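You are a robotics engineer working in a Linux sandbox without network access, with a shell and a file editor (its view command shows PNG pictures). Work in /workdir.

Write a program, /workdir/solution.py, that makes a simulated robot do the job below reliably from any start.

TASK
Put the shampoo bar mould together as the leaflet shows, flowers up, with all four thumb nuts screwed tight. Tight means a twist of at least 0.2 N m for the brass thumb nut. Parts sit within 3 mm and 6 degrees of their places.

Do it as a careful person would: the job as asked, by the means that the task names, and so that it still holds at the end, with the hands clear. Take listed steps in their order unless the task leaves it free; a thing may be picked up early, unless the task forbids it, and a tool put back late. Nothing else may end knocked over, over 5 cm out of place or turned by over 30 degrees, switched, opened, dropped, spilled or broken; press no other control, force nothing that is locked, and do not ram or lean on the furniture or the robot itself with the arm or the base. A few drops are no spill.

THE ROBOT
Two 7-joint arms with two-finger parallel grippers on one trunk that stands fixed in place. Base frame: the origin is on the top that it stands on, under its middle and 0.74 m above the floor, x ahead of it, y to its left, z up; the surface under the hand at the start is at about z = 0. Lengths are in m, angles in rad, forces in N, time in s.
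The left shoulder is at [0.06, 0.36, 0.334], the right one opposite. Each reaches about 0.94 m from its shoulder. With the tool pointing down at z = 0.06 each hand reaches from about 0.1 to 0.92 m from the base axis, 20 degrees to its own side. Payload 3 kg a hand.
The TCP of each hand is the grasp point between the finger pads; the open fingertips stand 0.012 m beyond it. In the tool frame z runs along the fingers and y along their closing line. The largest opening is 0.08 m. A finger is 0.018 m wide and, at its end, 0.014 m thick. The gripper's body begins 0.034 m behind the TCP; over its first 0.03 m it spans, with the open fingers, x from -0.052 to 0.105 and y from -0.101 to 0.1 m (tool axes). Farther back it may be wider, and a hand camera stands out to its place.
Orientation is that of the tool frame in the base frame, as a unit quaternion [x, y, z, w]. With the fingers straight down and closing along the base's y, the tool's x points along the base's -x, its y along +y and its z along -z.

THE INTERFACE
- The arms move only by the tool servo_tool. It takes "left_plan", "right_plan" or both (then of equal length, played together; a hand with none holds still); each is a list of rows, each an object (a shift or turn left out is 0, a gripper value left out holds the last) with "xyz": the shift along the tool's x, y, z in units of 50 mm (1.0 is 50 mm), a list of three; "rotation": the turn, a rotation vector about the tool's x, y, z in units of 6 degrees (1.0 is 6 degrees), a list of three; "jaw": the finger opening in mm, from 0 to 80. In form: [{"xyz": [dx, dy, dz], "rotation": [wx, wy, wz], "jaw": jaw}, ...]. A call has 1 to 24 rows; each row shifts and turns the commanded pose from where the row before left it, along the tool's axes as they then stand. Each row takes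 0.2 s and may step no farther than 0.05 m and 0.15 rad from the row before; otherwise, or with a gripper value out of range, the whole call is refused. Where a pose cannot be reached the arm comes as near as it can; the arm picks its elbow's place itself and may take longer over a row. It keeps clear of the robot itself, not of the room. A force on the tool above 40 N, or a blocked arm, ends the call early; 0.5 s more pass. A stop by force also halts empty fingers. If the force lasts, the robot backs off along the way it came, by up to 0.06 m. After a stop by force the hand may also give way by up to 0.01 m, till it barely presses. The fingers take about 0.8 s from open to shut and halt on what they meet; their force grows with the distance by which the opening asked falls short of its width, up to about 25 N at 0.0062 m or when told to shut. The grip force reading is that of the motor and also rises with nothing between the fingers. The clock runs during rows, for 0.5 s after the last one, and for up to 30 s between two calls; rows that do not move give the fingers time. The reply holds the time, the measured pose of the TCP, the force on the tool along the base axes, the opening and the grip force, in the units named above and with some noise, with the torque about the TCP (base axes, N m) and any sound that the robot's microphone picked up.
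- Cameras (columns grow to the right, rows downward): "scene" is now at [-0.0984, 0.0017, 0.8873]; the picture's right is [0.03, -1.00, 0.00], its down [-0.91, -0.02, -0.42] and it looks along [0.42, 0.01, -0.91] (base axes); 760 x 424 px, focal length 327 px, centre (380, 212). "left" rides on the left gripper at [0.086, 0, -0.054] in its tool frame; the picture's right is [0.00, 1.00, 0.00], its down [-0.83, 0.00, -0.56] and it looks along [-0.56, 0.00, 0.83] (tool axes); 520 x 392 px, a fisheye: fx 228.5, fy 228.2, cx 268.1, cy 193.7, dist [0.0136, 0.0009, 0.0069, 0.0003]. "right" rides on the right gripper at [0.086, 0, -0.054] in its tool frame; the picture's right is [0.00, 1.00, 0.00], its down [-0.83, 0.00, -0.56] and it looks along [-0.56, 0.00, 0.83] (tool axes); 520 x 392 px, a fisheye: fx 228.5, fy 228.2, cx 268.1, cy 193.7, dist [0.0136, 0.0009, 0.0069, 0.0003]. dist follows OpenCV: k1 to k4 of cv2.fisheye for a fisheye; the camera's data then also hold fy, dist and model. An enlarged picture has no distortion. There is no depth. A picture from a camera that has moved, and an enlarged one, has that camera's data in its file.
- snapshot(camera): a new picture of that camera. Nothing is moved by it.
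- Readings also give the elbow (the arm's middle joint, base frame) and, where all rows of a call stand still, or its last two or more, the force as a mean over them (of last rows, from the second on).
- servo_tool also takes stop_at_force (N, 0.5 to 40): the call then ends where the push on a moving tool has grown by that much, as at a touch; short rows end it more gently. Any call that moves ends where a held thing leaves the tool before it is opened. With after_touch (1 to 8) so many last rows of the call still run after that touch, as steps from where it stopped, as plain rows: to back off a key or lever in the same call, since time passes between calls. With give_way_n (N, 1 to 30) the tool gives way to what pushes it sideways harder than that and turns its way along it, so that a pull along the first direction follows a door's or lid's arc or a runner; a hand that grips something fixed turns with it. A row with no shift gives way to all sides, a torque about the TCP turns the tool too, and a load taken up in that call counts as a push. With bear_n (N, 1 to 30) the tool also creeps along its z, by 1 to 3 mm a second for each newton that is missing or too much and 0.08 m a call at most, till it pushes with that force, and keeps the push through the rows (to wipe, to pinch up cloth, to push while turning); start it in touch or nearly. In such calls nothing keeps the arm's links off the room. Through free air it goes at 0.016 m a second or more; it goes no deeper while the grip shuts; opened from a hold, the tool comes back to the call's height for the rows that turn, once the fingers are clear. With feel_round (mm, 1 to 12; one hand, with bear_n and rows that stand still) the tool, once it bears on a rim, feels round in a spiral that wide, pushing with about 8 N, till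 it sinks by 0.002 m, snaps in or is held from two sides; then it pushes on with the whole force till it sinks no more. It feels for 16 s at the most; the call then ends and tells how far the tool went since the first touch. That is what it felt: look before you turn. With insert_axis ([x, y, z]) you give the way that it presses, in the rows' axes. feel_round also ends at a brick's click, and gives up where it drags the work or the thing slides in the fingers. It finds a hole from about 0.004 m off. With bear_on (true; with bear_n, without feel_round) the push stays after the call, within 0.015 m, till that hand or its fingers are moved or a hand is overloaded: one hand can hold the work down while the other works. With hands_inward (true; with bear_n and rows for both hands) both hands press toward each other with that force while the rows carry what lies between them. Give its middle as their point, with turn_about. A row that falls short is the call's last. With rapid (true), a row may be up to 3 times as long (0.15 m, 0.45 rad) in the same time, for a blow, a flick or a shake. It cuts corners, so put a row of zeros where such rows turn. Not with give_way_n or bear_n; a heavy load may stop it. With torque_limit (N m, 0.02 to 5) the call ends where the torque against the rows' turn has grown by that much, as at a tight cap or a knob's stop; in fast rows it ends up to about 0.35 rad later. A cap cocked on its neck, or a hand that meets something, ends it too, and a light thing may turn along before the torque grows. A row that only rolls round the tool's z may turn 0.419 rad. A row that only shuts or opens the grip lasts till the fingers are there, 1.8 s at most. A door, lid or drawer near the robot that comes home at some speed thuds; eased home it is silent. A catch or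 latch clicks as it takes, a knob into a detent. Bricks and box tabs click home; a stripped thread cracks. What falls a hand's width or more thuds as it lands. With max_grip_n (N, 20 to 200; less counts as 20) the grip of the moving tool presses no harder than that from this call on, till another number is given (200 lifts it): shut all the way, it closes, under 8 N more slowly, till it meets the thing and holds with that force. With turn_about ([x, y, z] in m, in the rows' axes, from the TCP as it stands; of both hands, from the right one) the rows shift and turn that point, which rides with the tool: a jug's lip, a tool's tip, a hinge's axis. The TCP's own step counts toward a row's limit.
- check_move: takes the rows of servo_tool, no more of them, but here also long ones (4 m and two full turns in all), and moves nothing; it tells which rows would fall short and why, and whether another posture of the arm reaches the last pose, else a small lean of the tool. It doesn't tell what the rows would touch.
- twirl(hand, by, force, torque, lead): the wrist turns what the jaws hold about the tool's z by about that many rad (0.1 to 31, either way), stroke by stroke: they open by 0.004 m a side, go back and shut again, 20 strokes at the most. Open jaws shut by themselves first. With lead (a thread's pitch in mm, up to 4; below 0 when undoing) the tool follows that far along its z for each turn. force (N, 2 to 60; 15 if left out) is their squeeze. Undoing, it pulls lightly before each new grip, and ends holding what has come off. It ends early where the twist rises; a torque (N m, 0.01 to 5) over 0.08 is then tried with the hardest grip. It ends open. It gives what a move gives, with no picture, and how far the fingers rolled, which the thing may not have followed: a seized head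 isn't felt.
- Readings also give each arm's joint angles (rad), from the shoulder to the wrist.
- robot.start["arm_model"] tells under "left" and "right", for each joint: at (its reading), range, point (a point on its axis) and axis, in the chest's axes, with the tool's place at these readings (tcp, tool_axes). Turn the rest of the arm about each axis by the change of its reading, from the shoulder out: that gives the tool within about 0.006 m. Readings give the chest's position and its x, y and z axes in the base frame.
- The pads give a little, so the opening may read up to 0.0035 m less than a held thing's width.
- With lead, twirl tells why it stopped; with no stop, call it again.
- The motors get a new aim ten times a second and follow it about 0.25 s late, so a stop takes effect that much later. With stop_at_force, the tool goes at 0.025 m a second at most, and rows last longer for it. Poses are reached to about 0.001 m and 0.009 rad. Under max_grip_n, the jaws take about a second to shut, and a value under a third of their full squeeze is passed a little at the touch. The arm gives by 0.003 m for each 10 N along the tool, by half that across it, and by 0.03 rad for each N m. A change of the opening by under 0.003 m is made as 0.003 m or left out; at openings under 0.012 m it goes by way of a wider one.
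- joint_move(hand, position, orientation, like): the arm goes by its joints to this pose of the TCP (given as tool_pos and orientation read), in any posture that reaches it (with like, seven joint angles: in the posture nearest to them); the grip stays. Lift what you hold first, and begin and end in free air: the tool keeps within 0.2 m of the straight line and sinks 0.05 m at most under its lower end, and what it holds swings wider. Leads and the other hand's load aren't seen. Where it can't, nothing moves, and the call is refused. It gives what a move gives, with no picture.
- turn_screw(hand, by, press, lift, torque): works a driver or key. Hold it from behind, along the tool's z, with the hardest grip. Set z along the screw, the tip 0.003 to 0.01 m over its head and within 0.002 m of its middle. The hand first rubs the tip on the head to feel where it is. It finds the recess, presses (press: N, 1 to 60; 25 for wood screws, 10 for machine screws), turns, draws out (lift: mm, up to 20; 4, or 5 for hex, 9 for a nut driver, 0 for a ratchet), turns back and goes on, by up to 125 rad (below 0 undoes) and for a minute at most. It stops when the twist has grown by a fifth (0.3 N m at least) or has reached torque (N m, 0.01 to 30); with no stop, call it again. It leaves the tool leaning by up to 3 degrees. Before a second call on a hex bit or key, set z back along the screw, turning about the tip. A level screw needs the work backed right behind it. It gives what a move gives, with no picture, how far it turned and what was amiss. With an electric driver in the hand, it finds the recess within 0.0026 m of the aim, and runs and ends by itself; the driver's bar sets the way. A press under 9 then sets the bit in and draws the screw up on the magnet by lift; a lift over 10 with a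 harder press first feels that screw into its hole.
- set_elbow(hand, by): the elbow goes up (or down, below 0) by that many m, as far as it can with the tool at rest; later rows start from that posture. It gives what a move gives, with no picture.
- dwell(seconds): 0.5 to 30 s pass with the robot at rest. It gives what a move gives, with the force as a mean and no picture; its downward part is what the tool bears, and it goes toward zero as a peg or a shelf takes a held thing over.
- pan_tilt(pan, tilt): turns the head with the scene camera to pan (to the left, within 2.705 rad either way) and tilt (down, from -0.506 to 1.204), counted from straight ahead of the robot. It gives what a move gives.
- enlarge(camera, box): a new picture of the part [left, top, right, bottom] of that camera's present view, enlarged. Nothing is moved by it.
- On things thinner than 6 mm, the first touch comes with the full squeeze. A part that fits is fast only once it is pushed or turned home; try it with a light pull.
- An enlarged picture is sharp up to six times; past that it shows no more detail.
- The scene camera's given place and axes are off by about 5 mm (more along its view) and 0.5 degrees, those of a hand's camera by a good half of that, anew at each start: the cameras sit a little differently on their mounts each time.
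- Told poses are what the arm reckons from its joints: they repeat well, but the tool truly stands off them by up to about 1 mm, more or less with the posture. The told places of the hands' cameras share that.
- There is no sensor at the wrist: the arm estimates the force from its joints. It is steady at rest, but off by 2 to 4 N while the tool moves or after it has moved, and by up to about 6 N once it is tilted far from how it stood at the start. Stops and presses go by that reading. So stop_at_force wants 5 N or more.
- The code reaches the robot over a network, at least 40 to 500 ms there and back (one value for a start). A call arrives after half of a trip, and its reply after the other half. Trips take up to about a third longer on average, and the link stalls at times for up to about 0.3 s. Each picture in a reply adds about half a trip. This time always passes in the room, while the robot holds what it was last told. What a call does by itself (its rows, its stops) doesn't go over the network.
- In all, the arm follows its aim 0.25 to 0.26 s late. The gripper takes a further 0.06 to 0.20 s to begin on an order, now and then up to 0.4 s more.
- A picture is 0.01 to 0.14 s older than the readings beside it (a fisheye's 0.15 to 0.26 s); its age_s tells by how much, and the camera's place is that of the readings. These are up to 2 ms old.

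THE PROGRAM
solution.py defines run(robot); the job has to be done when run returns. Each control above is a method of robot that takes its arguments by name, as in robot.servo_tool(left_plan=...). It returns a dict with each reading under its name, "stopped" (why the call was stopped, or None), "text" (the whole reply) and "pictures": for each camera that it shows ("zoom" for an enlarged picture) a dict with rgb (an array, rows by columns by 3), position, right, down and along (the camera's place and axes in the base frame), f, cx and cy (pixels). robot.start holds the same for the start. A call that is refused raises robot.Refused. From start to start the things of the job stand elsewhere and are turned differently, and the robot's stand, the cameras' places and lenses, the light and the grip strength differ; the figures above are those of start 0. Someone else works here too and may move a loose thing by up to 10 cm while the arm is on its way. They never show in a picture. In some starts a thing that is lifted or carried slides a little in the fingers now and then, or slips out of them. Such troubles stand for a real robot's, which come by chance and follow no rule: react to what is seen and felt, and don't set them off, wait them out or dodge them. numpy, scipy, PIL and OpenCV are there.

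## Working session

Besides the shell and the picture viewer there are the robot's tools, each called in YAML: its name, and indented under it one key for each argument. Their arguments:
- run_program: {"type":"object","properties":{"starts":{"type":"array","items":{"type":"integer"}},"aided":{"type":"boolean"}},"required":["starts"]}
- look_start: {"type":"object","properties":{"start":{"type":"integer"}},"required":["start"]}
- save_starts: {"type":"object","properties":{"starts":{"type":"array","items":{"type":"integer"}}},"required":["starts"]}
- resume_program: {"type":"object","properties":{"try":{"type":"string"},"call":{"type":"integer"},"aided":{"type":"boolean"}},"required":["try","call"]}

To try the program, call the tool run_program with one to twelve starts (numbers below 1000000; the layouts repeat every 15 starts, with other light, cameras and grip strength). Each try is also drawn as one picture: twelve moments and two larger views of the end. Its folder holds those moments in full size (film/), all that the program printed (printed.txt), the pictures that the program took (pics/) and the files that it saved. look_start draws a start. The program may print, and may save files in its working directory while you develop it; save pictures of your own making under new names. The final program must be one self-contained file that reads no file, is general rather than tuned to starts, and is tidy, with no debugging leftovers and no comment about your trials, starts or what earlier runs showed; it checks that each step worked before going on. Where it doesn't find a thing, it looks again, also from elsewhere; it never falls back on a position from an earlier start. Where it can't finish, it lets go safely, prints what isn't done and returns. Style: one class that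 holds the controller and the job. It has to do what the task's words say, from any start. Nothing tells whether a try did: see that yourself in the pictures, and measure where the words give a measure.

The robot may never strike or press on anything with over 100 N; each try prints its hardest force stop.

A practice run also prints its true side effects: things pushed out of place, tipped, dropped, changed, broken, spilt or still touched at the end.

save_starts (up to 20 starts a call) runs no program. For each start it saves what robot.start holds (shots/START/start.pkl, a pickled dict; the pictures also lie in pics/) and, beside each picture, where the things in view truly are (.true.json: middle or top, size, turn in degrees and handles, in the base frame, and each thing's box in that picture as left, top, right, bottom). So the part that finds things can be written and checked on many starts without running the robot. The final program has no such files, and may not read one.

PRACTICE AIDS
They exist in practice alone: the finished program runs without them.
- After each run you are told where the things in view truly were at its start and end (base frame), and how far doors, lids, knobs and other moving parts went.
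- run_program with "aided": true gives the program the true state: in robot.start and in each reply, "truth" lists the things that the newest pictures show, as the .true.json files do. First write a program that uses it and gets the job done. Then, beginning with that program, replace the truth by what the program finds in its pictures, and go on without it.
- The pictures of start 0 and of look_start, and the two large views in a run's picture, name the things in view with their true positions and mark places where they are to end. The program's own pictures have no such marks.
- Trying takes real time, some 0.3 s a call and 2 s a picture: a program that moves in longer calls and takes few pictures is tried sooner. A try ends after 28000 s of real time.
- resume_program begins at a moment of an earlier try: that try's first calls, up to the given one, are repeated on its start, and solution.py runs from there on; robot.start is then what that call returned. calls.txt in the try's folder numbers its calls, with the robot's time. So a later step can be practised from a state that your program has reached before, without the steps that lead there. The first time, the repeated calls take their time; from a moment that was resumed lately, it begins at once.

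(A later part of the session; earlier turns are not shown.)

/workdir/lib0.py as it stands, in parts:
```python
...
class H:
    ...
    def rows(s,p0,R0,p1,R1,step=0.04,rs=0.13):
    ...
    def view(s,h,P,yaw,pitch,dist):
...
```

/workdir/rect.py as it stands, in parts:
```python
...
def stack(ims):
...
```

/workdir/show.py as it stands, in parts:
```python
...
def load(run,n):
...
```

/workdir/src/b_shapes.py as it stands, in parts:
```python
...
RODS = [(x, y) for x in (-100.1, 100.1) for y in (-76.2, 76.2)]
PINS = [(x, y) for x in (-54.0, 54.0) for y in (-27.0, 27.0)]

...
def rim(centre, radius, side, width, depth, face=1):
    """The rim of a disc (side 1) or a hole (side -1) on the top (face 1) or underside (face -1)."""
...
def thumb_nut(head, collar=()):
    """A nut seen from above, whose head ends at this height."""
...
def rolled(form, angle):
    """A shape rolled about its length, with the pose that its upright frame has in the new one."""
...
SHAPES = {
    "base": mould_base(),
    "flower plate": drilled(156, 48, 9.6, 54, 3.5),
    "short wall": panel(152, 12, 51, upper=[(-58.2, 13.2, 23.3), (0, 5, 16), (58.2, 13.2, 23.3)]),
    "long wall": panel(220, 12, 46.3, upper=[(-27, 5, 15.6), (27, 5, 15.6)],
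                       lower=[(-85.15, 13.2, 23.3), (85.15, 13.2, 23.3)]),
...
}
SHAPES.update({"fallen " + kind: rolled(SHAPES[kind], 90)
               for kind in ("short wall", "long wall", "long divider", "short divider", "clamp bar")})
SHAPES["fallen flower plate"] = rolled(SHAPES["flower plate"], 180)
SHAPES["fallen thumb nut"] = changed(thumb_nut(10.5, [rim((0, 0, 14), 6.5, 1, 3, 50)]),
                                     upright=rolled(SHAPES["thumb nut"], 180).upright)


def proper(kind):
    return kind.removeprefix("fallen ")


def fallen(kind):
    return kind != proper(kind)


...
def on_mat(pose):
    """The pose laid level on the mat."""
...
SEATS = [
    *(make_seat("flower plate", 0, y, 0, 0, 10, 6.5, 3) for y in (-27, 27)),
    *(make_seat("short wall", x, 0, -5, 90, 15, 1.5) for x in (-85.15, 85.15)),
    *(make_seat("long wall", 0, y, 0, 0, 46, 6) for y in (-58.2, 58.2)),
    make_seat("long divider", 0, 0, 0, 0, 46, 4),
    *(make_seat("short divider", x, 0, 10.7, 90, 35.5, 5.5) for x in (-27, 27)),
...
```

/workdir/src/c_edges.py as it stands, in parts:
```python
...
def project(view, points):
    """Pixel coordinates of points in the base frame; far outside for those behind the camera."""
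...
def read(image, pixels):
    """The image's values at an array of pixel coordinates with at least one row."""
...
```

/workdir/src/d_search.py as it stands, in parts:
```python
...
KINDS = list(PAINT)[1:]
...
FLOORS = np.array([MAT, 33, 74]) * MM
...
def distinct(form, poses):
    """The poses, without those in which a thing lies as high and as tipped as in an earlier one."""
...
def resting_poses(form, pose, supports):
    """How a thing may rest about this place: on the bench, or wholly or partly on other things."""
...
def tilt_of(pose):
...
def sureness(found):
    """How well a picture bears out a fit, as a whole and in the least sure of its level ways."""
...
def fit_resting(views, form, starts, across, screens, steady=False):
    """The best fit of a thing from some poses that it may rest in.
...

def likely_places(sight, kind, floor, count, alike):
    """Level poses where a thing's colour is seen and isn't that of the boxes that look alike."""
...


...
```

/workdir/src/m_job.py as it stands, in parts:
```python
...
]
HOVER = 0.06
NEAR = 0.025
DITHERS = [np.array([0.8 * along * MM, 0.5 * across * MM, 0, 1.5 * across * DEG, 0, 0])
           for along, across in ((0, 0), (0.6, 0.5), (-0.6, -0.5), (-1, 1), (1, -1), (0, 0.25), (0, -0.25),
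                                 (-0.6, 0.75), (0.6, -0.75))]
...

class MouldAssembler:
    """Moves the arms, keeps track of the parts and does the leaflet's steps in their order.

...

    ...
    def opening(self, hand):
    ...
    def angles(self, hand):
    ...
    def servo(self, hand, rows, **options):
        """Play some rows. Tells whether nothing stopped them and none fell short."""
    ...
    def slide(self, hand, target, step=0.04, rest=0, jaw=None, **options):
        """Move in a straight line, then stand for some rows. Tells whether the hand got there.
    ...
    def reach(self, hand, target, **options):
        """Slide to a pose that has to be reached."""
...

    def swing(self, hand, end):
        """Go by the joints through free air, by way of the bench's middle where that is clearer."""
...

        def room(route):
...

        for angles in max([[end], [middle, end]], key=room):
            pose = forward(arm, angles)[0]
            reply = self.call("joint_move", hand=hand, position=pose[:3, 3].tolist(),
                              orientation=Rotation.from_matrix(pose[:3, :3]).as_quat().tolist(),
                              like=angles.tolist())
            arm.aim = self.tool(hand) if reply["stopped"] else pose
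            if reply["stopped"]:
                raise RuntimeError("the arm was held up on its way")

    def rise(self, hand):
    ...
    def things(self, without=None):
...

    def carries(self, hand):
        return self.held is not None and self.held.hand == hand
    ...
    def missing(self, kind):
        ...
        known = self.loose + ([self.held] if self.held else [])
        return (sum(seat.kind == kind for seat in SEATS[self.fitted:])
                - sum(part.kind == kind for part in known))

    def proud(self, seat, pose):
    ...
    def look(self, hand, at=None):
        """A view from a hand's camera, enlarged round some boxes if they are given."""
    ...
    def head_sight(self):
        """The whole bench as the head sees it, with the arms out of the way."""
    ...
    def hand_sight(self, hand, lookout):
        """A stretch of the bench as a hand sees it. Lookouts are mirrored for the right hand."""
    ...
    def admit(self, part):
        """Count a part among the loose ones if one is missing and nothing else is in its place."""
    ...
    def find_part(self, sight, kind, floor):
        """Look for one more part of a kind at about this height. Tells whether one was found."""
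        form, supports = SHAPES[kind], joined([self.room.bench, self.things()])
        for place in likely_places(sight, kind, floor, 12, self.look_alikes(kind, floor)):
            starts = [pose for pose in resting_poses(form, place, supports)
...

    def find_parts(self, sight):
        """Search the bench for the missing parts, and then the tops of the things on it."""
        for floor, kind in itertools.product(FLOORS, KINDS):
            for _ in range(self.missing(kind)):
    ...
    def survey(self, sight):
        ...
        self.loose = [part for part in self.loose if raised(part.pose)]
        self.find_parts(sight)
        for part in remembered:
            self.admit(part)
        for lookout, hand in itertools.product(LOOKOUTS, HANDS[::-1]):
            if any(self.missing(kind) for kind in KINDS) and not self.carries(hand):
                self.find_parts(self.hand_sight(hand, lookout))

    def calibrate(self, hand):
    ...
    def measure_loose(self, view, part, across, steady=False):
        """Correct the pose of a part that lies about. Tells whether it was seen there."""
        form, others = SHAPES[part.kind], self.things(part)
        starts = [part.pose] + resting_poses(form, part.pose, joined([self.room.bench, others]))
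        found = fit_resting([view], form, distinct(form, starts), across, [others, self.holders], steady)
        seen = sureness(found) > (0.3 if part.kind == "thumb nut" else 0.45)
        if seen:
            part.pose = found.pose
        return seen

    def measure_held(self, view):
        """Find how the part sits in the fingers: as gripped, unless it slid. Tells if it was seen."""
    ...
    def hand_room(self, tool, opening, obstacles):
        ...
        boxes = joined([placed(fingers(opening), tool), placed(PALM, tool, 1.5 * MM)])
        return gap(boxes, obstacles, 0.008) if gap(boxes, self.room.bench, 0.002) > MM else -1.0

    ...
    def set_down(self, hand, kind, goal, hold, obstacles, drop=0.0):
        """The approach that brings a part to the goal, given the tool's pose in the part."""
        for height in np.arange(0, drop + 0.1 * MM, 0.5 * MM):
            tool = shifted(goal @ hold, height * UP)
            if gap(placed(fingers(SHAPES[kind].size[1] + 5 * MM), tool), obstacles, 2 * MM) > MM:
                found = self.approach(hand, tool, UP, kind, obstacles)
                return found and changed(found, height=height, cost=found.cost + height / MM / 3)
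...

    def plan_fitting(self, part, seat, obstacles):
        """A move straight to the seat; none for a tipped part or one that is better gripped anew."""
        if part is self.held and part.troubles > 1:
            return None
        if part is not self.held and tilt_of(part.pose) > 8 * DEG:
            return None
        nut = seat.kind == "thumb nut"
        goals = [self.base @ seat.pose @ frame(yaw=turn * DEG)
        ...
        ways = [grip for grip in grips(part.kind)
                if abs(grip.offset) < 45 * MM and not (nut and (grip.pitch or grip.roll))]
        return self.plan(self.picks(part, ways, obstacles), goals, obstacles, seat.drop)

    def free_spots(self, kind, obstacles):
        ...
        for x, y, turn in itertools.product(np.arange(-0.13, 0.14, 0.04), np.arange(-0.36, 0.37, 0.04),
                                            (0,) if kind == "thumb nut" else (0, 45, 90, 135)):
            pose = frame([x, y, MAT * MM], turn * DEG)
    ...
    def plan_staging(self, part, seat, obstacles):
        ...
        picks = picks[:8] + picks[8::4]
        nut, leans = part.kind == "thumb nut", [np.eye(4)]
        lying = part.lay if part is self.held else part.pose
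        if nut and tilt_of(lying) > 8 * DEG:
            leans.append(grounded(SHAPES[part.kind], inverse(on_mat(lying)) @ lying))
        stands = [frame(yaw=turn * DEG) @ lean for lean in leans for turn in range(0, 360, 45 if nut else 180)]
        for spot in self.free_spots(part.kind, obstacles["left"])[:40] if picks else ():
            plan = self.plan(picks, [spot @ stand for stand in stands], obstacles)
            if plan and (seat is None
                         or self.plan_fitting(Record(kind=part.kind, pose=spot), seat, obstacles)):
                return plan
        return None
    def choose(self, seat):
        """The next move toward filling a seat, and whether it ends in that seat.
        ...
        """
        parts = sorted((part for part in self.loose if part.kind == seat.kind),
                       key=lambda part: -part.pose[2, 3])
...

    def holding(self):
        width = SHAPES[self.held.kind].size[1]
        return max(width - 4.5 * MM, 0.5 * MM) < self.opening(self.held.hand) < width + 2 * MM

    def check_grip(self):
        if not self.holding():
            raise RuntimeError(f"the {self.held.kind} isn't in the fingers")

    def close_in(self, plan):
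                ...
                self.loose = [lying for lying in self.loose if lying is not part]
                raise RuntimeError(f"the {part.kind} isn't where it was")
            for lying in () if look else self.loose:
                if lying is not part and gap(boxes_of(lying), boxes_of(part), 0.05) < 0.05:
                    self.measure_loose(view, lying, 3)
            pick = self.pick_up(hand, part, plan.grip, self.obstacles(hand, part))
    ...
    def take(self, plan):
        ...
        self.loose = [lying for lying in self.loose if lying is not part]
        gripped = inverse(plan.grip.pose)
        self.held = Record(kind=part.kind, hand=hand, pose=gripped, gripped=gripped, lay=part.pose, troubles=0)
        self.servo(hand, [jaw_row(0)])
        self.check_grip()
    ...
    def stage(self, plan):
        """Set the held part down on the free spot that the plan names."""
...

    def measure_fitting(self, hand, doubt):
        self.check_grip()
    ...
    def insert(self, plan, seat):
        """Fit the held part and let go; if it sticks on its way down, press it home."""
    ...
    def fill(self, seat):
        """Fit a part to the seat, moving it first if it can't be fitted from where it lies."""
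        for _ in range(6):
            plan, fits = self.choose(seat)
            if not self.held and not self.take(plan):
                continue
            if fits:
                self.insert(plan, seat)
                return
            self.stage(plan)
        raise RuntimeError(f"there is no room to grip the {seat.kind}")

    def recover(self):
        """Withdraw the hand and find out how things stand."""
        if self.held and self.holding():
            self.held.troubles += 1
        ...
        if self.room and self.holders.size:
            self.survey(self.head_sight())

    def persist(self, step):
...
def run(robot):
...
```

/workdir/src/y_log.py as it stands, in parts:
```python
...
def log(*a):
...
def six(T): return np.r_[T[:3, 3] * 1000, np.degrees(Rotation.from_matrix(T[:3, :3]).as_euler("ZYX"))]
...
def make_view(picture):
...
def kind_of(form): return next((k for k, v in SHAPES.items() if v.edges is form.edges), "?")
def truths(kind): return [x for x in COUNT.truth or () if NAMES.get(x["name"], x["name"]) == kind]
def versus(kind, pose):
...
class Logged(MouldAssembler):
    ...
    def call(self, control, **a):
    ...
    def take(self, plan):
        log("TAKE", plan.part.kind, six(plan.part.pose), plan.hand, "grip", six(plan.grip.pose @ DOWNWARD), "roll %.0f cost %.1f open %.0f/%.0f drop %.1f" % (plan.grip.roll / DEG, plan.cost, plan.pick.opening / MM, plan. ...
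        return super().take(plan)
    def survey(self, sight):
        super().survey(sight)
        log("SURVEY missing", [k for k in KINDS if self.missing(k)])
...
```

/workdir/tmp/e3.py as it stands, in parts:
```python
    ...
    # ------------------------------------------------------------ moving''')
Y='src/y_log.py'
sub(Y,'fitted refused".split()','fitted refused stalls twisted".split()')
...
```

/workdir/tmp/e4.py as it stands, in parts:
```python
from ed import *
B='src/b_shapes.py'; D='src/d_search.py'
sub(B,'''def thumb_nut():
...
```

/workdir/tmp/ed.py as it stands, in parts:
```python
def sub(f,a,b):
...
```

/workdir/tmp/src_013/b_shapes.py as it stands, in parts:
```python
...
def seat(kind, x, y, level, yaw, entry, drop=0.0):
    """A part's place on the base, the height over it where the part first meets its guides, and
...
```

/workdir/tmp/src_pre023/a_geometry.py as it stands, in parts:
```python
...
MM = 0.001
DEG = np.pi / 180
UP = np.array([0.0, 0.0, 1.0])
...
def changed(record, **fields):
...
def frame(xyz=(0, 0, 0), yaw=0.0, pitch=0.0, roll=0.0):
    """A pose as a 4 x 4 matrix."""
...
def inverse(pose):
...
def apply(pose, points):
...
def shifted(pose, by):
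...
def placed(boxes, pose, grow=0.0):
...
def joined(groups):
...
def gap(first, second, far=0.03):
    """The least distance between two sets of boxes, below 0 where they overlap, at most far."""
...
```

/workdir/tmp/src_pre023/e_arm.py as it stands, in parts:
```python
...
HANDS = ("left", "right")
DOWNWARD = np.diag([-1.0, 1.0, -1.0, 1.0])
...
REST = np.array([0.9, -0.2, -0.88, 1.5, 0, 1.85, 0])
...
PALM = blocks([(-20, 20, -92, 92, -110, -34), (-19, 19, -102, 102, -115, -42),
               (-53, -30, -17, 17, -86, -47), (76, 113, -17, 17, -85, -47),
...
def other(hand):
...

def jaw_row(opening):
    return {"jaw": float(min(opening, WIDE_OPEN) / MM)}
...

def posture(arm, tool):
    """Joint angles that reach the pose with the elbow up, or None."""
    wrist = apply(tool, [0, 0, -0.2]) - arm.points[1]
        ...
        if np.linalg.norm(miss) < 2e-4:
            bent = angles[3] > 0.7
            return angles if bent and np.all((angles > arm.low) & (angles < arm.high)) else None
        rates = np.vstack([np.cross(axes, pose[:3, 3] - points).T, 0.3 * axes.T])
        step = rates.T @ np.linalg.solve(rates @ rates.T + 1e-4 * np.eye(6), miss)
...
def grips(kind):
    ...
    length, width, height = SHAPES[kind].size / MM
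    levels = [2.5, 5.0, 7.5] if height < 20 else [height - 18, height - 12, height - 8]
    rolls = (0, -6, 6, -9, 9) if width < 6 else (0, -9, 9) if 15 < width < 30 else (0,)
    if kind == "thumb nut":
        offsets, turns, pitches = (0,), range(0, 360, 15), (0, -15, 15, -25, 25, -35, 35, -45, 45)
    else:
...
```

View /workdir/tmp/m.png

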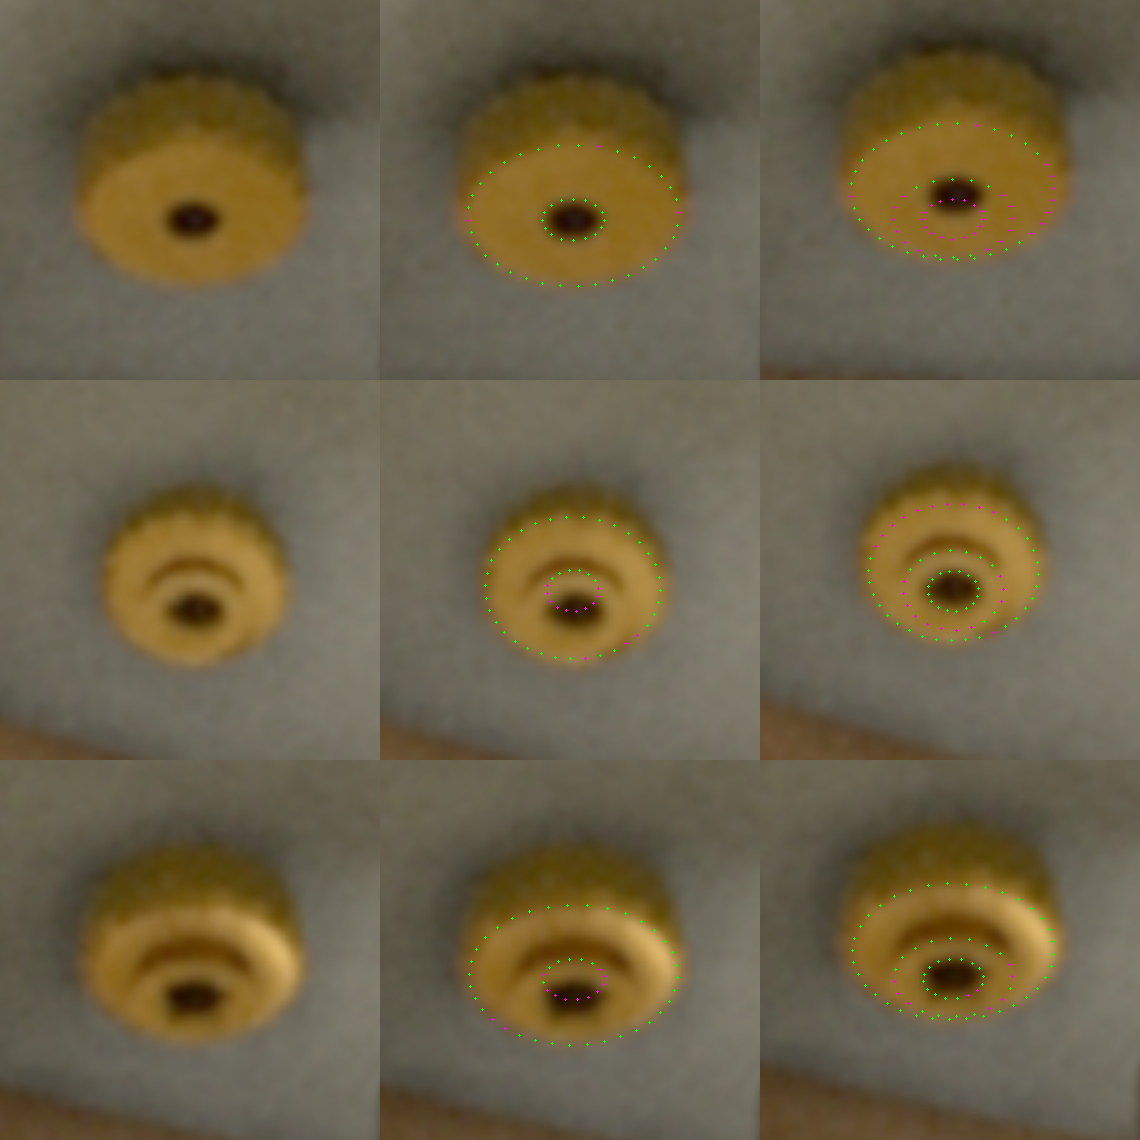

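```bash
cd /workdir && export PYTHONPATH=$PYTHONPATH:.:tmp OMP_NUM_THREADS=1; cat > tmp/bn.py <<'EOF'
# nut lie benchmark
from show import *
import re, multiprocessing as mp
def shades(view,pose,pts): return np.log(read(view.rgb,project(view,apply(pose,pts*MM))[None])[0,:,1]+4)
a=np.arange(0,360,15)*DEG
ring=np.vstack([np.stack([r*np.cos(a),r*np.sin(a),14+0*a],1) for r in (5.5,7,8.5)])
hole=np.stack([1.5*np.cos(a),1.5*np.sin(a),14+0*a],1)
def one(run):
    L=open(run+'/log.txt').read().split('\n'); F=pickle.load(open(run+'/fits.pkl','rb')); rows=[]; last=None
    for l in L:
        m=re.match(r'\s+fit#(\d+) v(\d+) measure_loose thumb nut',l)
        if not m or int(m[1])>=len(F) or m[2]==last: continue
        last=m[2]; f=F[int(m[1])]
        n,pose,sc=f['views'][0]; p=load(run,n); v=make_view(p); v.pose=pose; v.screens=sc
        if np.linalg.norm((f['pose']-pose)[:2,3])>0.1 or round(f['doubt'][0]*1000)==3: continue
        th=[x for x in p['truth'] or [] if 'nut' in x['name']]
        if not th: continue
        x=min(th,key=lambda x:np.linalg.norm(f['pose'][:3,3]-x['centre']))
        r=[fit_resting([v],SHAPES[k],[f['pose']],5,f['screens']) for k in ('thumb nut','fallen thumb nut')]
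        s=shades(v,r[0].pose,ring)
        rows.append((run[-12:],n,(pose[2,3]-f['pose'][2,3])*1000,x['tilt'],*[q.support for q in r],np.median(s)-np.percentile(s,8),shades(v,r[0].pose,hole).mean()-shades(v,r[1].pose,hole).mean()))
    return rows
if __name__=='__main__':
    runs=sorted(glob.glob('/workdir/runs/022*')+glob.glob('/workdir/runs/019*'))
    with mp.Pool(2) as p: R=sum(p.map(one,runs),[])
    for lo,hi in ((0,110),(110,200)):
        A=np.array([r[2:] for r in R if lo<r[2]<hi and r[3]<45])
        print(lo,hi,len(A),'plain',np.percentile(A[:,4],[50,90,97,100]),'hole',np.percentile(A[:,5],[50,90,97,100]))
    for r in R:
        if r[3]>45 or r[6]>0.15 or r[7]>0: print(r[:2],np.array(r[2:]))
EOF
python tmp/bn.py
```

```text
0 110 63 plain [0.04 0.25 0.31 0.44] hole [-1.73 -1.15 -0.01  1.36]
110 200 116 plain [0.04 0.15 0.24 0.3 ] hole [-0.04  0.03  0.06  0.08]
('019_start138', 114) [130.06   0.     0.55   0.42   0.07   0.02]
('019_start138', 119) [130.59   0.     0.61   0.4    0.09   0.07]
('019_start138', 124) [130.41   0.     0.62   0.39   0.06   0.03]
('019_start138', 127) [133.07   0.     0.99   0.53   0.17  -1.22]
('019_start138', 128) [98.57  0.    1.    0.62  0.29 -2.18]
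('019_start138', 163) [130.64   0.     0.71   0.42   0.04   0.02]
('019_start139', 127) [132.19   0.     0.61   0.45   0.09   0.02]
('019_start139', 152) [145.35  35.     0.55   0.49   0.28  -0.01]
('019_start139', 153) [120.78  35.     0.48   0.47   0.28  -0.07]
('019_start139', 155) [94.19 35.    0.44  0.38  0.25 -0.08]
('019_start139', 156) [100.18  35.     0.49   0.46   0.3    1.36]
('019_start139', 171) [129.04   0.     0.65   0.44   0.22   0.03]
('019_start141', 102) [130.47   0.     0.64   0.4    0.03   0.03]
('019_start143', 94) [130.8    0.     0.77   0.38   0.19  -0.32]
('019_start143', 95) [95.72  0.    0.89  0.43  0.25 -1.95]
('019_start143', 104) [130.4    0.     0.55   0.38   0.02   0.01]
('019_start143', 165) [163.71  15.     0.54   0.38   0.03   0.01]
('019_start143', 167) [140.81  15.     0.55   0.35   0.07   0.08]
('019_start143', 180) [140.39  15.     0.79   0.49   0.03   0.01]
('019_start143', 183) [140.22  15.     0.78   0.47   0.06   0.08]
('019_start143', 201) [160.93  15.     0.68   0.41   0.08   0.  ]
('019_start143', 204) [141.33  15.     0.76   0.42   0.06   0.05]
('022_start152', 105) [126.44   0.     0.77   0.43   0.26  -0.94]
('022_start152', 106) [91.33  0.    0.93  0.58  0.32 -1.08]
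('022_start155', 91) [131.31   0.     0.65   0.39   0.04   0.  ]
('022_start155', 101) [131.24   0.     0.69   0.38   0.05   0.02]
('022_start156', 102) [126.27   0.     0.71   0.4    0.02   0.01]
('022_start156', 112) [125.57   0.     0.68   0.46   0.3   -0.02]
('022_start156', 113) [90.84  0.    0.95  0.59  0.44 -2.76]
('022_start156', 115) [133.64   0.     1.     0.62   0.18  -1.07]
('022_start157', 101) [126.1   16.     0.39   0.33   0.11   0.05]
('022_start157', 143) [126.     0.     0.72   0.41   0.05   0.02]
('022_start157', 164) [126.38   0.     0.76   0.44   0.04   0.03]
('022_start157', 166) [123.17   0.     0.71   0.37   0.09   0.  ]
('022_start158', 120) [130.32   0.     0.82   0.43   0.04   0.02]
('022_start158', 130) [129.84   0.     0.72   0.44   0.03   0.02]
('022_start158', 164) [153.05  15.     0.6    0.43   0.02   0.02]
('022_start158', 165) [155.61  15.     0.68   0.44   0.03   0.02]
('022_start158', 166) [131.18  15.     0.68   0.34   0.06   0.07]
('022_start159', 127) [133.49   0.     0.68   0.44   0.04   0.02]
('022_start159', 184) [132.81   0.     0.57   0.4    0.08   0.06]
('022_start160', 83) [122.54   0.     0.65   0.41   0.05   0.04]
('022_start160', 118) [124.52   0.     0.52   0.37   0.09   0.02]
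('022_start160', 120) [125.3    0.     0.77   0.46   0.07   0.02]
('022_start161', 116) [132.3    0.     0.59   0.4    0.03   0.01]
('022_start161', 122) [132.37 180.     0.7    0.67   0.46   1.23]
('022_start161', 123) [ 97.86 180.     0.71   0.82   0.77   1.16]
('022_start162', 98) [131.46   0.     0.69   0.43   0.03   0.01]
('022_start162', 120) [131.08   0.     0.56   0.4    0.05   0.01]
('022_start162', 131) [125.67  16.     0.62   0.47   0.16  -0.02]
('022_start164', 93) [129.75   0.     0.75   0.43   0.02   0.02]
('022_start164', 103) [129.77   0.     0.89   0.49   0.15  -0.94]
('022_start164', 104) [94.39  0.    0.93  0.53  0.21 -1.41]
('022_start164', 126) [130.93  15.     0.79   0.62   0.03   0.03]
('022_start164', 129) [129.25   0.     0.99   0.54   0.17  -1.27]
('022_start164', 130) [94.87  0.    1.    0.53  0.31 -2.06]
('022_start164', 142) [130.45   0.     1.     0.57   0.16  -1.34]
('022_start164', 143) [95.71  0.    1.    0.68  0.29 -2.16]
```

```bash
cd /workdir && export PYTHONPATH=$PYTHONPATH:.:tmp OMP_NUM_THREADS=1; cat > tmp/e5.py <<'EOF'
from ed import *
B='src/b_shapes.py'; D='src/d_search.py'; E='src/e_arm.py'; Y='src/y_log.py'
sub(B,'''SHAPES.update({"fallen " + kind: rolled(SHAPES[kind], 90)
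               for kind in ("short wall", "long wall", "long divider", "short divider", "clamp bar")})
SHAPES["fallen flower plate"] = rolled(SHAPES["flower plate"], 180)
SHAPES["fallen thumb nut"] = changed(thumb_nut(10.5, [rim((0, 0, 14), 6.5, 1, 3, 50)]),
                                     upright=rolled(SHAPES["thumb nut"], 180).upright)


def proper(kind):
    return kind.removeprefix("fallen ")


def fallen(kind):
    return kind != proper(kind)
''','''ON_THEIR_SIDES = {"fallen " + kind: rolled(SHAPES[kind], 90)
                  for kind in ("short wall", "long wall", "long divider", "short divider", "clamp bar")}
UPSIDE_DOWN = {"fallen flower plate": rolled(SHAPES["flower plate"], 180),
               "fallen thumb nut": changed(thumb_nut(10.5, [rim((0, 0, 14), 6.5, 1, 3, 50)]),
                                           upright=rolled(SHAPES["thumb nut"], 180).upright)}
SHAPES.update(ON_THEIR_SIDES | UPSIDE_DOWN)


def proper(kind):
    return kind.removeprefix("fallen ")


def fallen(kind):
    return kind != proper(kind)


def double_of(kind):
    """The kind that, turned end for end, looks like this one from afar; None if there is none."""
    if "fallen " + kind in UPSIDE_DOWN:
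        return "fallen " + kind
    return proper(kind) if kind in UPSIDE_DOWN else kind if fallen(kind) else None
''')
sub(D,'''def likely_places(''','''def likeness(view, kind, found):
    """How well a close view bears out a fit, with the marks that tell which way up a part lies."""
    def shades(radius, turn, middles=(0,)):
        points = [(middle + radius * np.cos(angle), radius * np.sin(angle), SHAPES[kind].size[2] / MM)
                  for middle in middles for angle in np.arange(turn, 360, 60) * DEG]
        return np.log(read(view.rgb, project(view, apply(found.pose, MM * np.array([points]))))[..., 1] + 4)

    if kind == "flower plate":
        return found.support + np.median(shades(13, 0, FLOWERS) - shades(13, 30, FLOWERS)) - 0.1
    return found.support - (0.1 * shades(1.5, 0).mean() if "nut" in kind else 0)


def likely_places(''')
sub(B,'''PINS = [''','''FLOWERS = (-54.0, 0.0, 54.0)
PINS = [''')
# arm
sub(E,'''def posture(arm, tool):
    """Joint angles that reach the pose with the elbow up, or None."""''','''def posture(arm, tool, sideways=False):
    """Joint angles that reach the pose with the elbow up, or None. Sideways, the forearm may twist far."""''')
sub(E,'''            bent = angles[3] > 0.7
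            return angles if bent and np.all((angles > arm.low) & (angles < arm.high)) else None
''','''            within = np.maximum(arm.low - angles, angles - arm.high) < sideways * np.eye(7)[4]
            return angles if angles[3] > 0.7 and within.all() else None
''')
sub(E,'''    levels = [2.5, 5.0, 7.5] if height < 20 else [height - 18, height - 12, height - 8]
''','''    levels = [1.3] if height < 6 else [2.5, 5.0, 7.5] if height < 20 else [height - 18, height - 12, height - 8]
''')
sub(E,'''    if kind == "thumb nut":
        offsets''','''    if "nut" in kind:
        offsets''')
sub(E,'''def jaw_row(''','''def hand_boxes(opening):
    """The fingers, and the gripper's body with a margin round it."""
    return joined([fingers(opening), placed(PALM, np.eye(4), 4 * MM)])


def jaw_row(''')
# job
sub(M,'''HOVER = 0.06
''','''MEETING = (0.36, 0, 0.3)
BACKED_OFF = frame([0, 0, -0.12])
PLAY = 7 * MM
HOVER = 0.06
''')
sub(M,'''        for angles in max([[end], [middle, end]], key=room):
            pose = forward(arm, angles)[0]
            reply = self.call("joint_move", hand=hand, position=pose[:3, 3].tolist(),
                              orientation=Rotation.from_matrix(pose[:3, :3]).as_quat().tolist(),
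                              like=angles.tolist())
            arm.aim = self.tool(hand) if reply["stopped"] else pose
            if reply["stopped"]:
                raise RuntimeError("the arm was held up on its way")
''','''        for angles in max([[end], [middle, end]], key=room):
            self.set_joints(hand, angles)
''')
sub(M,'''    def swing(self, hand, end):''','''    def set_joints(self, hand, angles):
        arm = self.arms[hand]
        pose = forward(arm, angles)[0]
        reply = self.call("joint_move", hand=hand, position=pose[:3, 3].tolist(),
                          orientation=Rotation.from_matrix(pose[:3, :3]).as_quat().tolist(),
                          like=angles.tolist())
        arm.aim = self.tool(hand) if reply["stopped"] else pose
        if reply["stopped"]:
            raise RuntimeError("the arm was held up on its way")

    def swing(self, hand, end):''')
sub(M,'''        return (sum(seat.kind == kind for seat in SEATS[self.fitted:])
                - sum(part.kind == kind for part in known))
''','''        return (sum(seat.kind == proper(kind) for seat in SEATS[self.fitted:])
                - sum(proper(part.kind) == proper(kind) for part in known))
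''')
sub(M,'''    def carries(self, hand):''','''    def supports(self, kind, without=None):
        """What a part may lie on. A divider that stands sinks into a holder."""
        stands_in = "divider" in kind and not fallen(kind)
        return joined([self.room.bench, self.things(without)] + ([] if stands_in else [self.holders]))

    def carries(self, hand):''')
sub(M,'''        form, supports = SHAPES[kind], joined([self.room.bench, self.things()])
''','''        form, supports = SHAPES[kind], self.supports(kind)
''')
sub(M,'''    def find_parts(self, sight):
        """Search the bench for the missing parts, and then the tops of the things on it."""
        for floor, kind in itertools.product(FLOORS, KINDS):''','''    def find_parts(self, sight, kinds):
        """Search the bench for the missing parts, and then the tops of the things on it."""
        for floor, kind in itertools.product(FLOORS, kinds):''')
sub(M,'''    def survey(self, sight):
''','''    def survey(self, sight, tipped_kinds=()):
''')
sub(M,'''        self.find_parts(sight)
        for part in remembered:
            self.admit(part)
''','''        self.find_parts(sight, KINDS)
        for part in remembered:
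            self.admit(part)
        self.find_parts(sight, tipped_kinds)
''')
sub(M,'''                self.find_parts(self.hand_sight(hand, lookout))
''','''                self.find_parts(self.hand_sight(hand, lookout), [*KINDS, *tipped_kinds])
''')
sub(M,'''            self.survey(self.head_sight())
''','''            self.survey(self.head_sight(), ON_THEIR_SIDES)
''')
sub(M,'''        form, others = SHAPES[part.kind], self.things(part)
        starts = [part.pose] + resting_poses(form, part.pose, joined([self.room.bench, others]))
        found = fit_resting([view], form, distinct(form, starts), across, [others, self.holders], steady)
        seen = sureness(found) > (0.3 if part.kind == "thumb nut" else 0.45)
        if seen:
            part.pose = found.pose
        return seen
''','''        form, screens = SHAPES[part.kind], [self.things(part), self.holders]
        starts = [part.pose] + resting_poses(form, part.pose, self.supports(part.kind, part))
        found = fit_resting([view], form, distinct(form, starts), across, screens, steady)
        seen = sureness(found) > (0.3 if "nut" in part.kind else 0.45)
        if seen:
            part.pose = found.pose
        return seen

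    def lies_otherwise(self, view, part):
        """Tells whether a close view shows a part's double in its place, and if so notes that."""
        double = double_of(part.kind)
        if not double or tilt_of(part.pose) > TIPPED:
            return False
        own, rival = (fit_resting([view], SHAPES[kind], [pose], 4, [self.things(part), self.holders])
                      for kind, pose in ((part.kind, part.pose), (double, part.pose @ frame(yaw=np.pi))))
        if rival.support < 0.6 or likeness(view, double, rival) < likeness(view, part.kind, own) + 0.03:
            return False
        part.kind, part.pose = double, rival.pose
        return True
''')
sub(M,'''NEAR = 0.025
''','''NEAR = 0.025
TIPPED = 8 * DEG
''')
sub(M,'''gap(boxes, self.room.bench, 0.002) > MM else''','''gap(boxes, self.room.bench, 0.002) > 0.5 * MM else''')
sub(M,'''        for height in np.arange(0, drop + 0.1 * MM, 0.5 * MM):
            tool = shifted(goal @ hold, height * UP)
            if gap(placed(fingers(SHAPES[kind].size[1] + 5 * MM), tool), obstacles, 2 * MM) > MM:
''','''        around = joined([obstacles, self.room.bench])
        for height in np.arange(0, drop + 0.1 * MM, 0.5 * MM):
            tool = shifted(goal @ hold, height * UP)
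            if gap(placed(fingers(SHAPES[kind].size[1] + 5 * MM), tool), around, 2 * MM) > MM:
''')
sub(M,'''            plan = self.plan(picks, [spot @ stand for stand in stands], obstacles)
            if plan and (seat is None
                         or self.plan_fitting(Record(kind=part.kind, pose=spot), seat, obstacles)):
''','''            plan = self.plan(picks, [spot @ stand for stand in stands], obstacles, drop)
            if plan and (seat is None
                         or self.plan_fitting(Record(kind=part.kind, pose=on_mat(plan.goal)), seat, obstacles)):
''')
sub(M,'''        nut, leans = part.kind == "thumb nut", [np.eye(4)]
        lying = part.lay if part is self.held else part.pose
        if nut and tilt_of(lying) > 8 * DEG:
''','''        nut, leans = "nut" in part.kind, [np.eye(4)]
        lying, drop = (part.lay, 8 * MM) if part is self.held else (part.pose, 0)
        if nut and tilt_of(lying) > TIPPED:
''')
sub(M,'''(0,) if kind == "thumb nut" else''','''(0,) if "nut" in kind else''')
sub(M,'''    def plan_fitting(self, part, seat, obstacles):
        """A move straight to the seat; none for a tipped part or one that is better gripped anew."""
''','''    def plan_meeting(self, giver, kind, hold):
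        """How the other hand can take a fallen part by its top from the hand that holds it, or None."""
        arm, upright = self.arms[giver], SHAPES[kind].upright
        own, far = (hand_boxes(SHAPES[name].size[1]) for name in (kind, proper(kind)))
        ways = [grip.pose for grip in grips(proper(kind))
                if abs(grip.offset) < 30 * MM and not grip.pitch and not grip.roll
                and gap(placed(own, hold), placed(far, upright @ grip.pose), 4 * MM) > 2.5 * MM]
        for turn in (0, 45, -45, 90, -90) if ways else ():
            give = (frame(MEETING, roll=-arm.side * tilt_of(upright) / 2) @ frame(yaw=turn * DEG) @ DOWNWARD)
            part, offered = give @ inverse(hold) @ upright, posture(arm, give, True)
            for grip in ways if offered is not None and arm.side * part[1, 2] < -0.65 else ():
                waiting, taking = (posture(self.arms[other(giver)], part @ grip @ back, True)
                                   for back in (BACKED_OFF, np.eye(4)))
                if waiting is not None and taking is not None:
                    return Record(offered=offered, waiting=waiting, grip=grip)
        return None

    def plan_fitting(self, part, seat, obstacles):
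        """A move straight to the seat, or for a fallen part to the other hand.

        There is none for a tipped part or one that is better gripped anew.
        """
''')
sub(M,'''        if part is not self.held and tilt_of(part.pose) > 8 * DEG:
            return None
''','''        if part is not self.held and tilt_of(part.pose) > TIPPED:
            return None
''')
sub(M,'''                if abs(grip.offset) < 45 * MM and not (nut and (grip.pitch or grip.roll))]
''','''                if abs(grip.offset) < 45 * MM and not ((nut or fallen(part.kind)) and (grip.pitch or grip.roll))]
        if fallen(part.kind):
            picks = sorted(self.picks(part, ways, obstacles), key=lambda pick: pick.cost)
            return next((changed(pick, cost=np.inf) for pick in picks
                         if self.plan_meeting(pick.hand, part.kind, pick.grip.pose)), None)
''')
sub(M,'''        parts = sorted((part for part in self.loose if part.kind == seat.kind),''','''        parts = sorted((part for part in self.loose if proper(part.kind) == seat.kind),''')
sub(M,'''    def holding(self):
        width = SHAPES[self.held.kind].size[1]
        return max(width - 4.5 * MM, 0.5 * MM) < self.opening(self.held.hand) < width + 2 * MM

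    def check_grip(self):
        if not self.holding():
''','''    def holding(self, part):
        width = SHAPES[part.kind].size[1]
        return max(width - 4.5 * MM, 0.5 * MM) < self.opening(part.hand) < width + 2 * MM

    def check_grip(self):
        if not self.holding(self.held):
''')
sub(M,'''        if self.held and self.holding():''','''        if self.held and self.holding(self.held):''')
sub(M,'''                raise RuntimeError(f"the {part.kind} isn't where it was")
            for lying''','''                raise RuntimeError(f"the {part.kind} isn't where it was")
            if self.lies_otherwise(view, part):
                return None
            for lying''')
sub(M,'''        gripped = inverse(plan.grip.pose)
        self.held = Record(kind=part.kind, hand=hand, pose=gripped, gripped=gripped, lay=part.pose, troubles=0)
''','''        self.held = in_hand(part.kind, hand, plan.grip.pose, part.pose)
''')
sub(M,'''class MouldAssembler:''','''def in_hand(kind, hand, grip, lay):
    """A part in the fingers, with its pose in the tool frame and the pose that it lay in before."""
    return Record(kind=kind, hand=hand, pose=inverse(grip), gripped=inverse(grip), lay=lay, troubles=0)


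class MouldAssembler:''')
sub(M,'''    def measure_fitting(self, hand, doubt):''','''    def back_away(self, hand, opening):
        """Open the fingers, draw them straight back from the other hand and park the arm."""
        self.servo(hand, [jaw_row(opening)])
        self.slide(hand, self.arms[hand].aim @ BACKED_OFF, step=0.025)
        self.set_joints(hand, REST)

    def hand_over(self, plan):
        """Set a fallen part upright by passing it to the other hand."""
        giver, taker, kind = plan.hand, other(plan.hand), self.held.kind
        meeting = self.plan_meeting(giver, kind, plan.grip.pose)
        taken = in_hand(proper(kind), taker, meeting.grip, np.eye(4))
        self.rise(giver)
        self.swing(giver, meeting.offered)
        self.check_grip()
        if not self.measure_held(self.look(giver)):
            raise RuntimeError(f"the {kind} isn't seen in the hand")
        take = self.tool(giver) @ self.held.pose @ SHAPES[kind].upright @ meeting.grip
        try:
            self.set_joints(taker, meeting.waiting)
            self.reach(taker, take @ frame([0, 0, -0.045]), jaw=SHAPES[taken.kind].size[1] + 2 * PLAY, rest=2)
            self.reach(taker, take, step=0.004, stop_at_force=8)
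            self.servo(taker, [jaw_row(0)])
            if not self.holding(taken):
                raise RuntimeError(f"the other hand doesn't get hold of the {kind}")
            self.held, self.working = taken, taker
        finally:
            empty = other(self.held.hand)
            self.back_away(empty, self.opening(empty) + 2 * PLAY)
        self.check_grip()

    def measure_fitting(self, hand, doubt):''')
sub(M,'''        """Fit a part to the seat, moving it first if it can't be fitted from where it lies."""
        for _ in range(6):
            plan, fits = self.choose(seat)
            if not self.held and not self.take(plan):
                continue
            if fits:
                self.insert(plan, seat)
                return
            self.stage(plan)
''','''        """Fit a part to the seat, moving it first if it can't be fitted from where or how it lies."""
        for _ in range(9):
            plan, fits = self.choose(seat)
            if not self.held and not self.take(plan):
                continue
            if not fits:
                self.stage(plan)
            elif fallen(self.held.kind):
                self.hand_over(plan)
            else:
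                self.insert(plan, seat)
                return
''')
sub(Y,'''"roll %.0f cost %.1f open %.0f/%.0f drop %.1f" % (plan.grip.roll / DEG, plan.cost, plan.pick.opening / MM, plan.put.opening / MM, plan.put.height / MM), "goal", six(plan.goal))''',
'''*(("roll %.0f cost %.1f open %.0f/%.0f drop %.1f" % (plan.grip.roll / DEG, plan.cost, plan.pick.opening / MM, plan.put.opening / MM, plan.put.height / MM), "goal", six(plan.goal)) if hasattr(plan, "put") else ("to hand over",)))''')
sub(Y,'''    def survey(self, sight):
        super().survey(sight)''','''    def lies_otherwise(self, view, part):
        r = super().lies_otherwise(view, part)
        if r: log("LIE", part.kind, six(part.pose), versus(part.kind, part.pose))
        return r
    def hand_over(self, plan):
        log("HANDOVER", self.held.kind, plan.hand)
        super().hand_over(plan)
        log("HANDED", self.held.kind, six(inverse(self.held.pose) @ DOWNWARD))
    def survey(self, sight, *a):
        super().survey(sight, *a)''')
sub(Y,'''NAMES.get(x["name"], x["name"]) == kind]''','''NAMES.get(x["name"], x["name"]) == proper(kind)]''')
EOF
python tmp/e5.py && cat > tmp/pm.py <<'EOF'
from dev import *
st=pickle.load(open('runs/022_start161/state448.pkl','rb'))
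job=MouldAssembler.__new__(MouldAssembler); vars(job).update(st)
for kind in [*ON_THEIR_SIDES,*UPSIDE_DOWN]:
    for h in HANDS:
        t=time.time(); out=[]
        for g in grips(kind):
            if g.pitch or g.roll or abs(g.offset)>0.045 or g.cost-abs(g.offset)*50>0.1: continue
            if 'nut' in kind and len(out)>1: break
            m=job.plan_meeting(h,kind,g.pose)
            if m: out.append('%s>%s'%(six(g.pose@DOWNWARD)[[0,3]].round().astype(int).tolist(),six(m.grip@DOWNWARD)[[0,2,3]].round().astype(int).tolist())); last=m
        print(kind,h,'%.1fs'%(time.time()-t),' '.join(out[:3]),len(out),last.offered.round(1),last.waiting.round(1))
EOF
python tmp/pm.py; cat tmp/rs.py
```

```text
fallen short wall left 0.1s [-27, 0]>[27, 45, 0] [27, 0]>[-27, 45, 0] [-42, 0]>[14, 45, 0] 4 [ 0.7 -0.3  0.1  2.7  1.3  0.6 -0.2] [ 0.5 -0.9  0.1  2.8  0.9  1.   0.1]
fallen short wall right 0.1s [-27, 180]>[27, 45, 0] [27, 180]>[-27, 45, 0] [-42, 180]>[14, 45, 0] 4 [ 0.7 -0.3  0.1  2.7  1.3  0.6 -0.2] [ 0.2 -0.5  0.1  2.6  1.   1.  -3.3]
fallen long wall left 0.1s [-27, 0]>[27, 46, 0] [27, 0]>[-27, 46, 0] [-42, 0]>[14, 46, 0] 4 [ 0.7 -0.3  0.1  2.7  1.3  0.6 -0.2] [ 0.5 -0.9  0.1  2.8  0.9  1.   0.1]
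fallen long wall right 0.1s [-27, 180]>[27, 46, 0] [27, 180]>[-27, 46, 0] [-42, 180]>[14, 46, 0] 4 [ 0.7 -0.3  0.1  2.7  1.3  0.6 -0.2] [ 0.2 -0.5  0.1  2.6  1.   1.  -3.3]
fallen long divider left 0.2s [-27, 0]>[27, 40, 0] [27, 0]>[-27, 40, 0] [-42, 0]>[14, 40, 0] 4 [ 0.7 -0.3  0.1  2.7  1.3  0.6 -0.2] [ 0.5 -0.9  0.1  2.9  0.9  1.   0.1]
fallen long divider right 0.1s [-27, 180]>[27, 40, 0] [27, 180]>[-27, 40, 0] [-42, 180]>[14, 40, 0] 4 [ 0.7 -0.3  0.1  2.7  1.3  0.6 -0.2] [ 0.2 -0.5  0.1  2.6  1.   1.  -3.3]
fallen short divider left 0.2s [-27, 0]>[27, 29, 0] [27, 0]>[-27, 29, 0] [-40, 0]>[14, 29, 0] 6 [ 0.7 -0.3  0.1  2.7  1.3  0.6 -0.2] [ 0.5 -0.9  0.1  2.9  0.9  0.9  0.1]
fallen short divider right 0.1s [-27, 180]>[27, 29, 0] [27, 180]>[-27, 29, 0] [-40, 180]>[14, 29, 0] 6 [ 0.7 -0.3  0.1  2.7  1.3  0.6 -0.2] [ 0.3 -0.5  0.1  2.6  1.   1.  -3.3]
fallen clamp bar left 0.1s  0 [ 0.7 -0.3  0.1  2.7  1.3  0.6 -0.2] [ 0.3 -0.5  0.1  2.6  1.   1.  -3.3]
fallen clamp bar right 0.1s  0 [ 0.7 -0.3  0.1  2.7  1.3  0.6 -0.2] [ 0.3 -0.5  0.1  2.6  1.   1.  -3.3]
fallen flower plate left 0.2s [0, 0]>[-27, 14, 0] [0, 180]>[-27, 14, 180] [-14, 0]>[14, 14, 0] 14 [ 0.3 -0.2  0.2  2.8  2.   1.3 -1.1] [-0.2 -0.2  0.2  2.8  1.6  1.6 -1. ]
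fallen flower plate right 0.1s [0, 0]>[-27, 14, 0] [0, 180]>[-27, 14, 180] [-14, 0]>[14, 14, 0] 14 [ 0.3 -0.2  0.2  2.8  2.   1.3 -1.1] [-0.2 -0.2  0.2  2.8  1.6  1.6 -1. ]
fallen thumb nut left 0.2s [0, 0]>[0, 14, 90] [0, 15]>[0, 14, -105] 2 [ 0.3 -0.2  0.2  2.8  2.   1.3 -1.1] [ 0.1 -0.3 -0.   2.9  1.6  1.5  0.5]
fallen thumb nut right 0.0s [0, 0]>[0, 14, 90] [0, 15]>[0, 14, 75] 2 [ 0.5 -0.2  0.1  2.8  2.   1.3 -1.9] [-0.1 -0.3  0.2  2.9  1.7  1.6 -0.2]
# rs.py run state firstview fitted : replay a survey with the parts of the current kind forgotten
import sys
from show import *
NAMES = {"mould base": "base", "brass thumb nut": "thumb nut"}
run=glob.glob('/workdir/runs/'+sys.argv[1]+'*')[0]
st=pickle.load(open('shots/0/start.pkl','rb'))
job=MouldAssembler(Record(start=st)); body=job.body
vars(job).update(pickle.load(open(f'{run}/state{sys.argv[2]}.pkl','rb'))); job.body=body
job.fitted=int(sys.argv[4]); job.loose=[]; job.held=None
n=int(sys.argv[3]); pics=[load(run,k) for k in range(n,n+4)]
views=[make_view(p) for p in pics]
for v in views: v.pose=inverse(job.head_error)@v.pose
s=make_sight(views); T=time.time()
job.find_base(s); job.find_parts(s); truth=pics[-1]['truth']
print('missing',[k for k in KINDS if job.missing(k)],'%.1fs'%(time.time()-T))
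for p in job.loose:
    if raised(p.pose) or p.kind==SEATS[job.fitted].kind: print(p.kind,six(p.pose),apply(p.pose,SHAPES[p.kind].middle)*1000)
print([(t['centre'],t['yaw'],t['tilt']) for t in truth or () if t['name']==SEATS[job.fitted].kind])
ims=[]
for v in views:
    im=None
    for p in job.loose:
        if raised(p.pose): im=draw(v,[(SHAPES[p.kind],p.pose)],scale=1,img=im)
    if im is not None: ims.append(im)
if ims: grid(ims,2)
T=time.time(); plan,fits=job.choose(SEATS[job.fitted]); print(plan.hand,fits,six(plan.part.pose),six(plan.grip.pose@DOWNWARD),plan.cost,six(plan.goal),time.time()-T)
```

```bash
cd /workdir && export PYTHONPATH=$PYTHONPATH:.:tmp OMP_NUM_THREADS=1; cat > tmp/pm2.py <<'EOF'
from dev import *
st=pickle.load(open('runs/022_start161/state448.pkl','rb'))
print(st['arms']['left'].low,st['arms']['left'].high)
kind='fallen clamp bar'; print(SHAPES[kind].size, six(SHAPES[kind].upright))
own,far=(hand_boxes(SHAPES[n].size[1]) for n in (kind,proper(kind)))
g=[g for g in grips(kind) if abs(g.offset-0.027)<1e-4][0]; t=[g for g in grips(proper(kind)) if abs(g.offset+0.027)<1e-4][0]
A,B=placed(own,g.pose),placed(far,SHAPES[kind].upright@t.pose)
print(six(g.pose),six(t.pose),[(i,j,round(gap(a[None],b[None])*1000,1)) for i,a in enumerate(A) for j,b in enumerate(B) if gap(a[None],b[None])<0.005])
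EOF
python tmp/pm2.py
```

```text
[-2.76 -1.63 -1.06  0.12 -1.26 -0.48 -3.5 ] [2.76 1.63 1.06 3.02 1.26 3.02 1.93]
[0.18 0.01 0.02] [ 0.  6. 10.  0.  0. 90.]
[ 27.   0.  14. 180.   0. 180.] [-27.    0.   14.5 180.    0.  180. ] [(6, 12, np.float64(3.5)), (7, 12, np.float64(-4.0)), (12, 6, np.float64(-1.0)), (12, 7, np.float64(0.5))]
```

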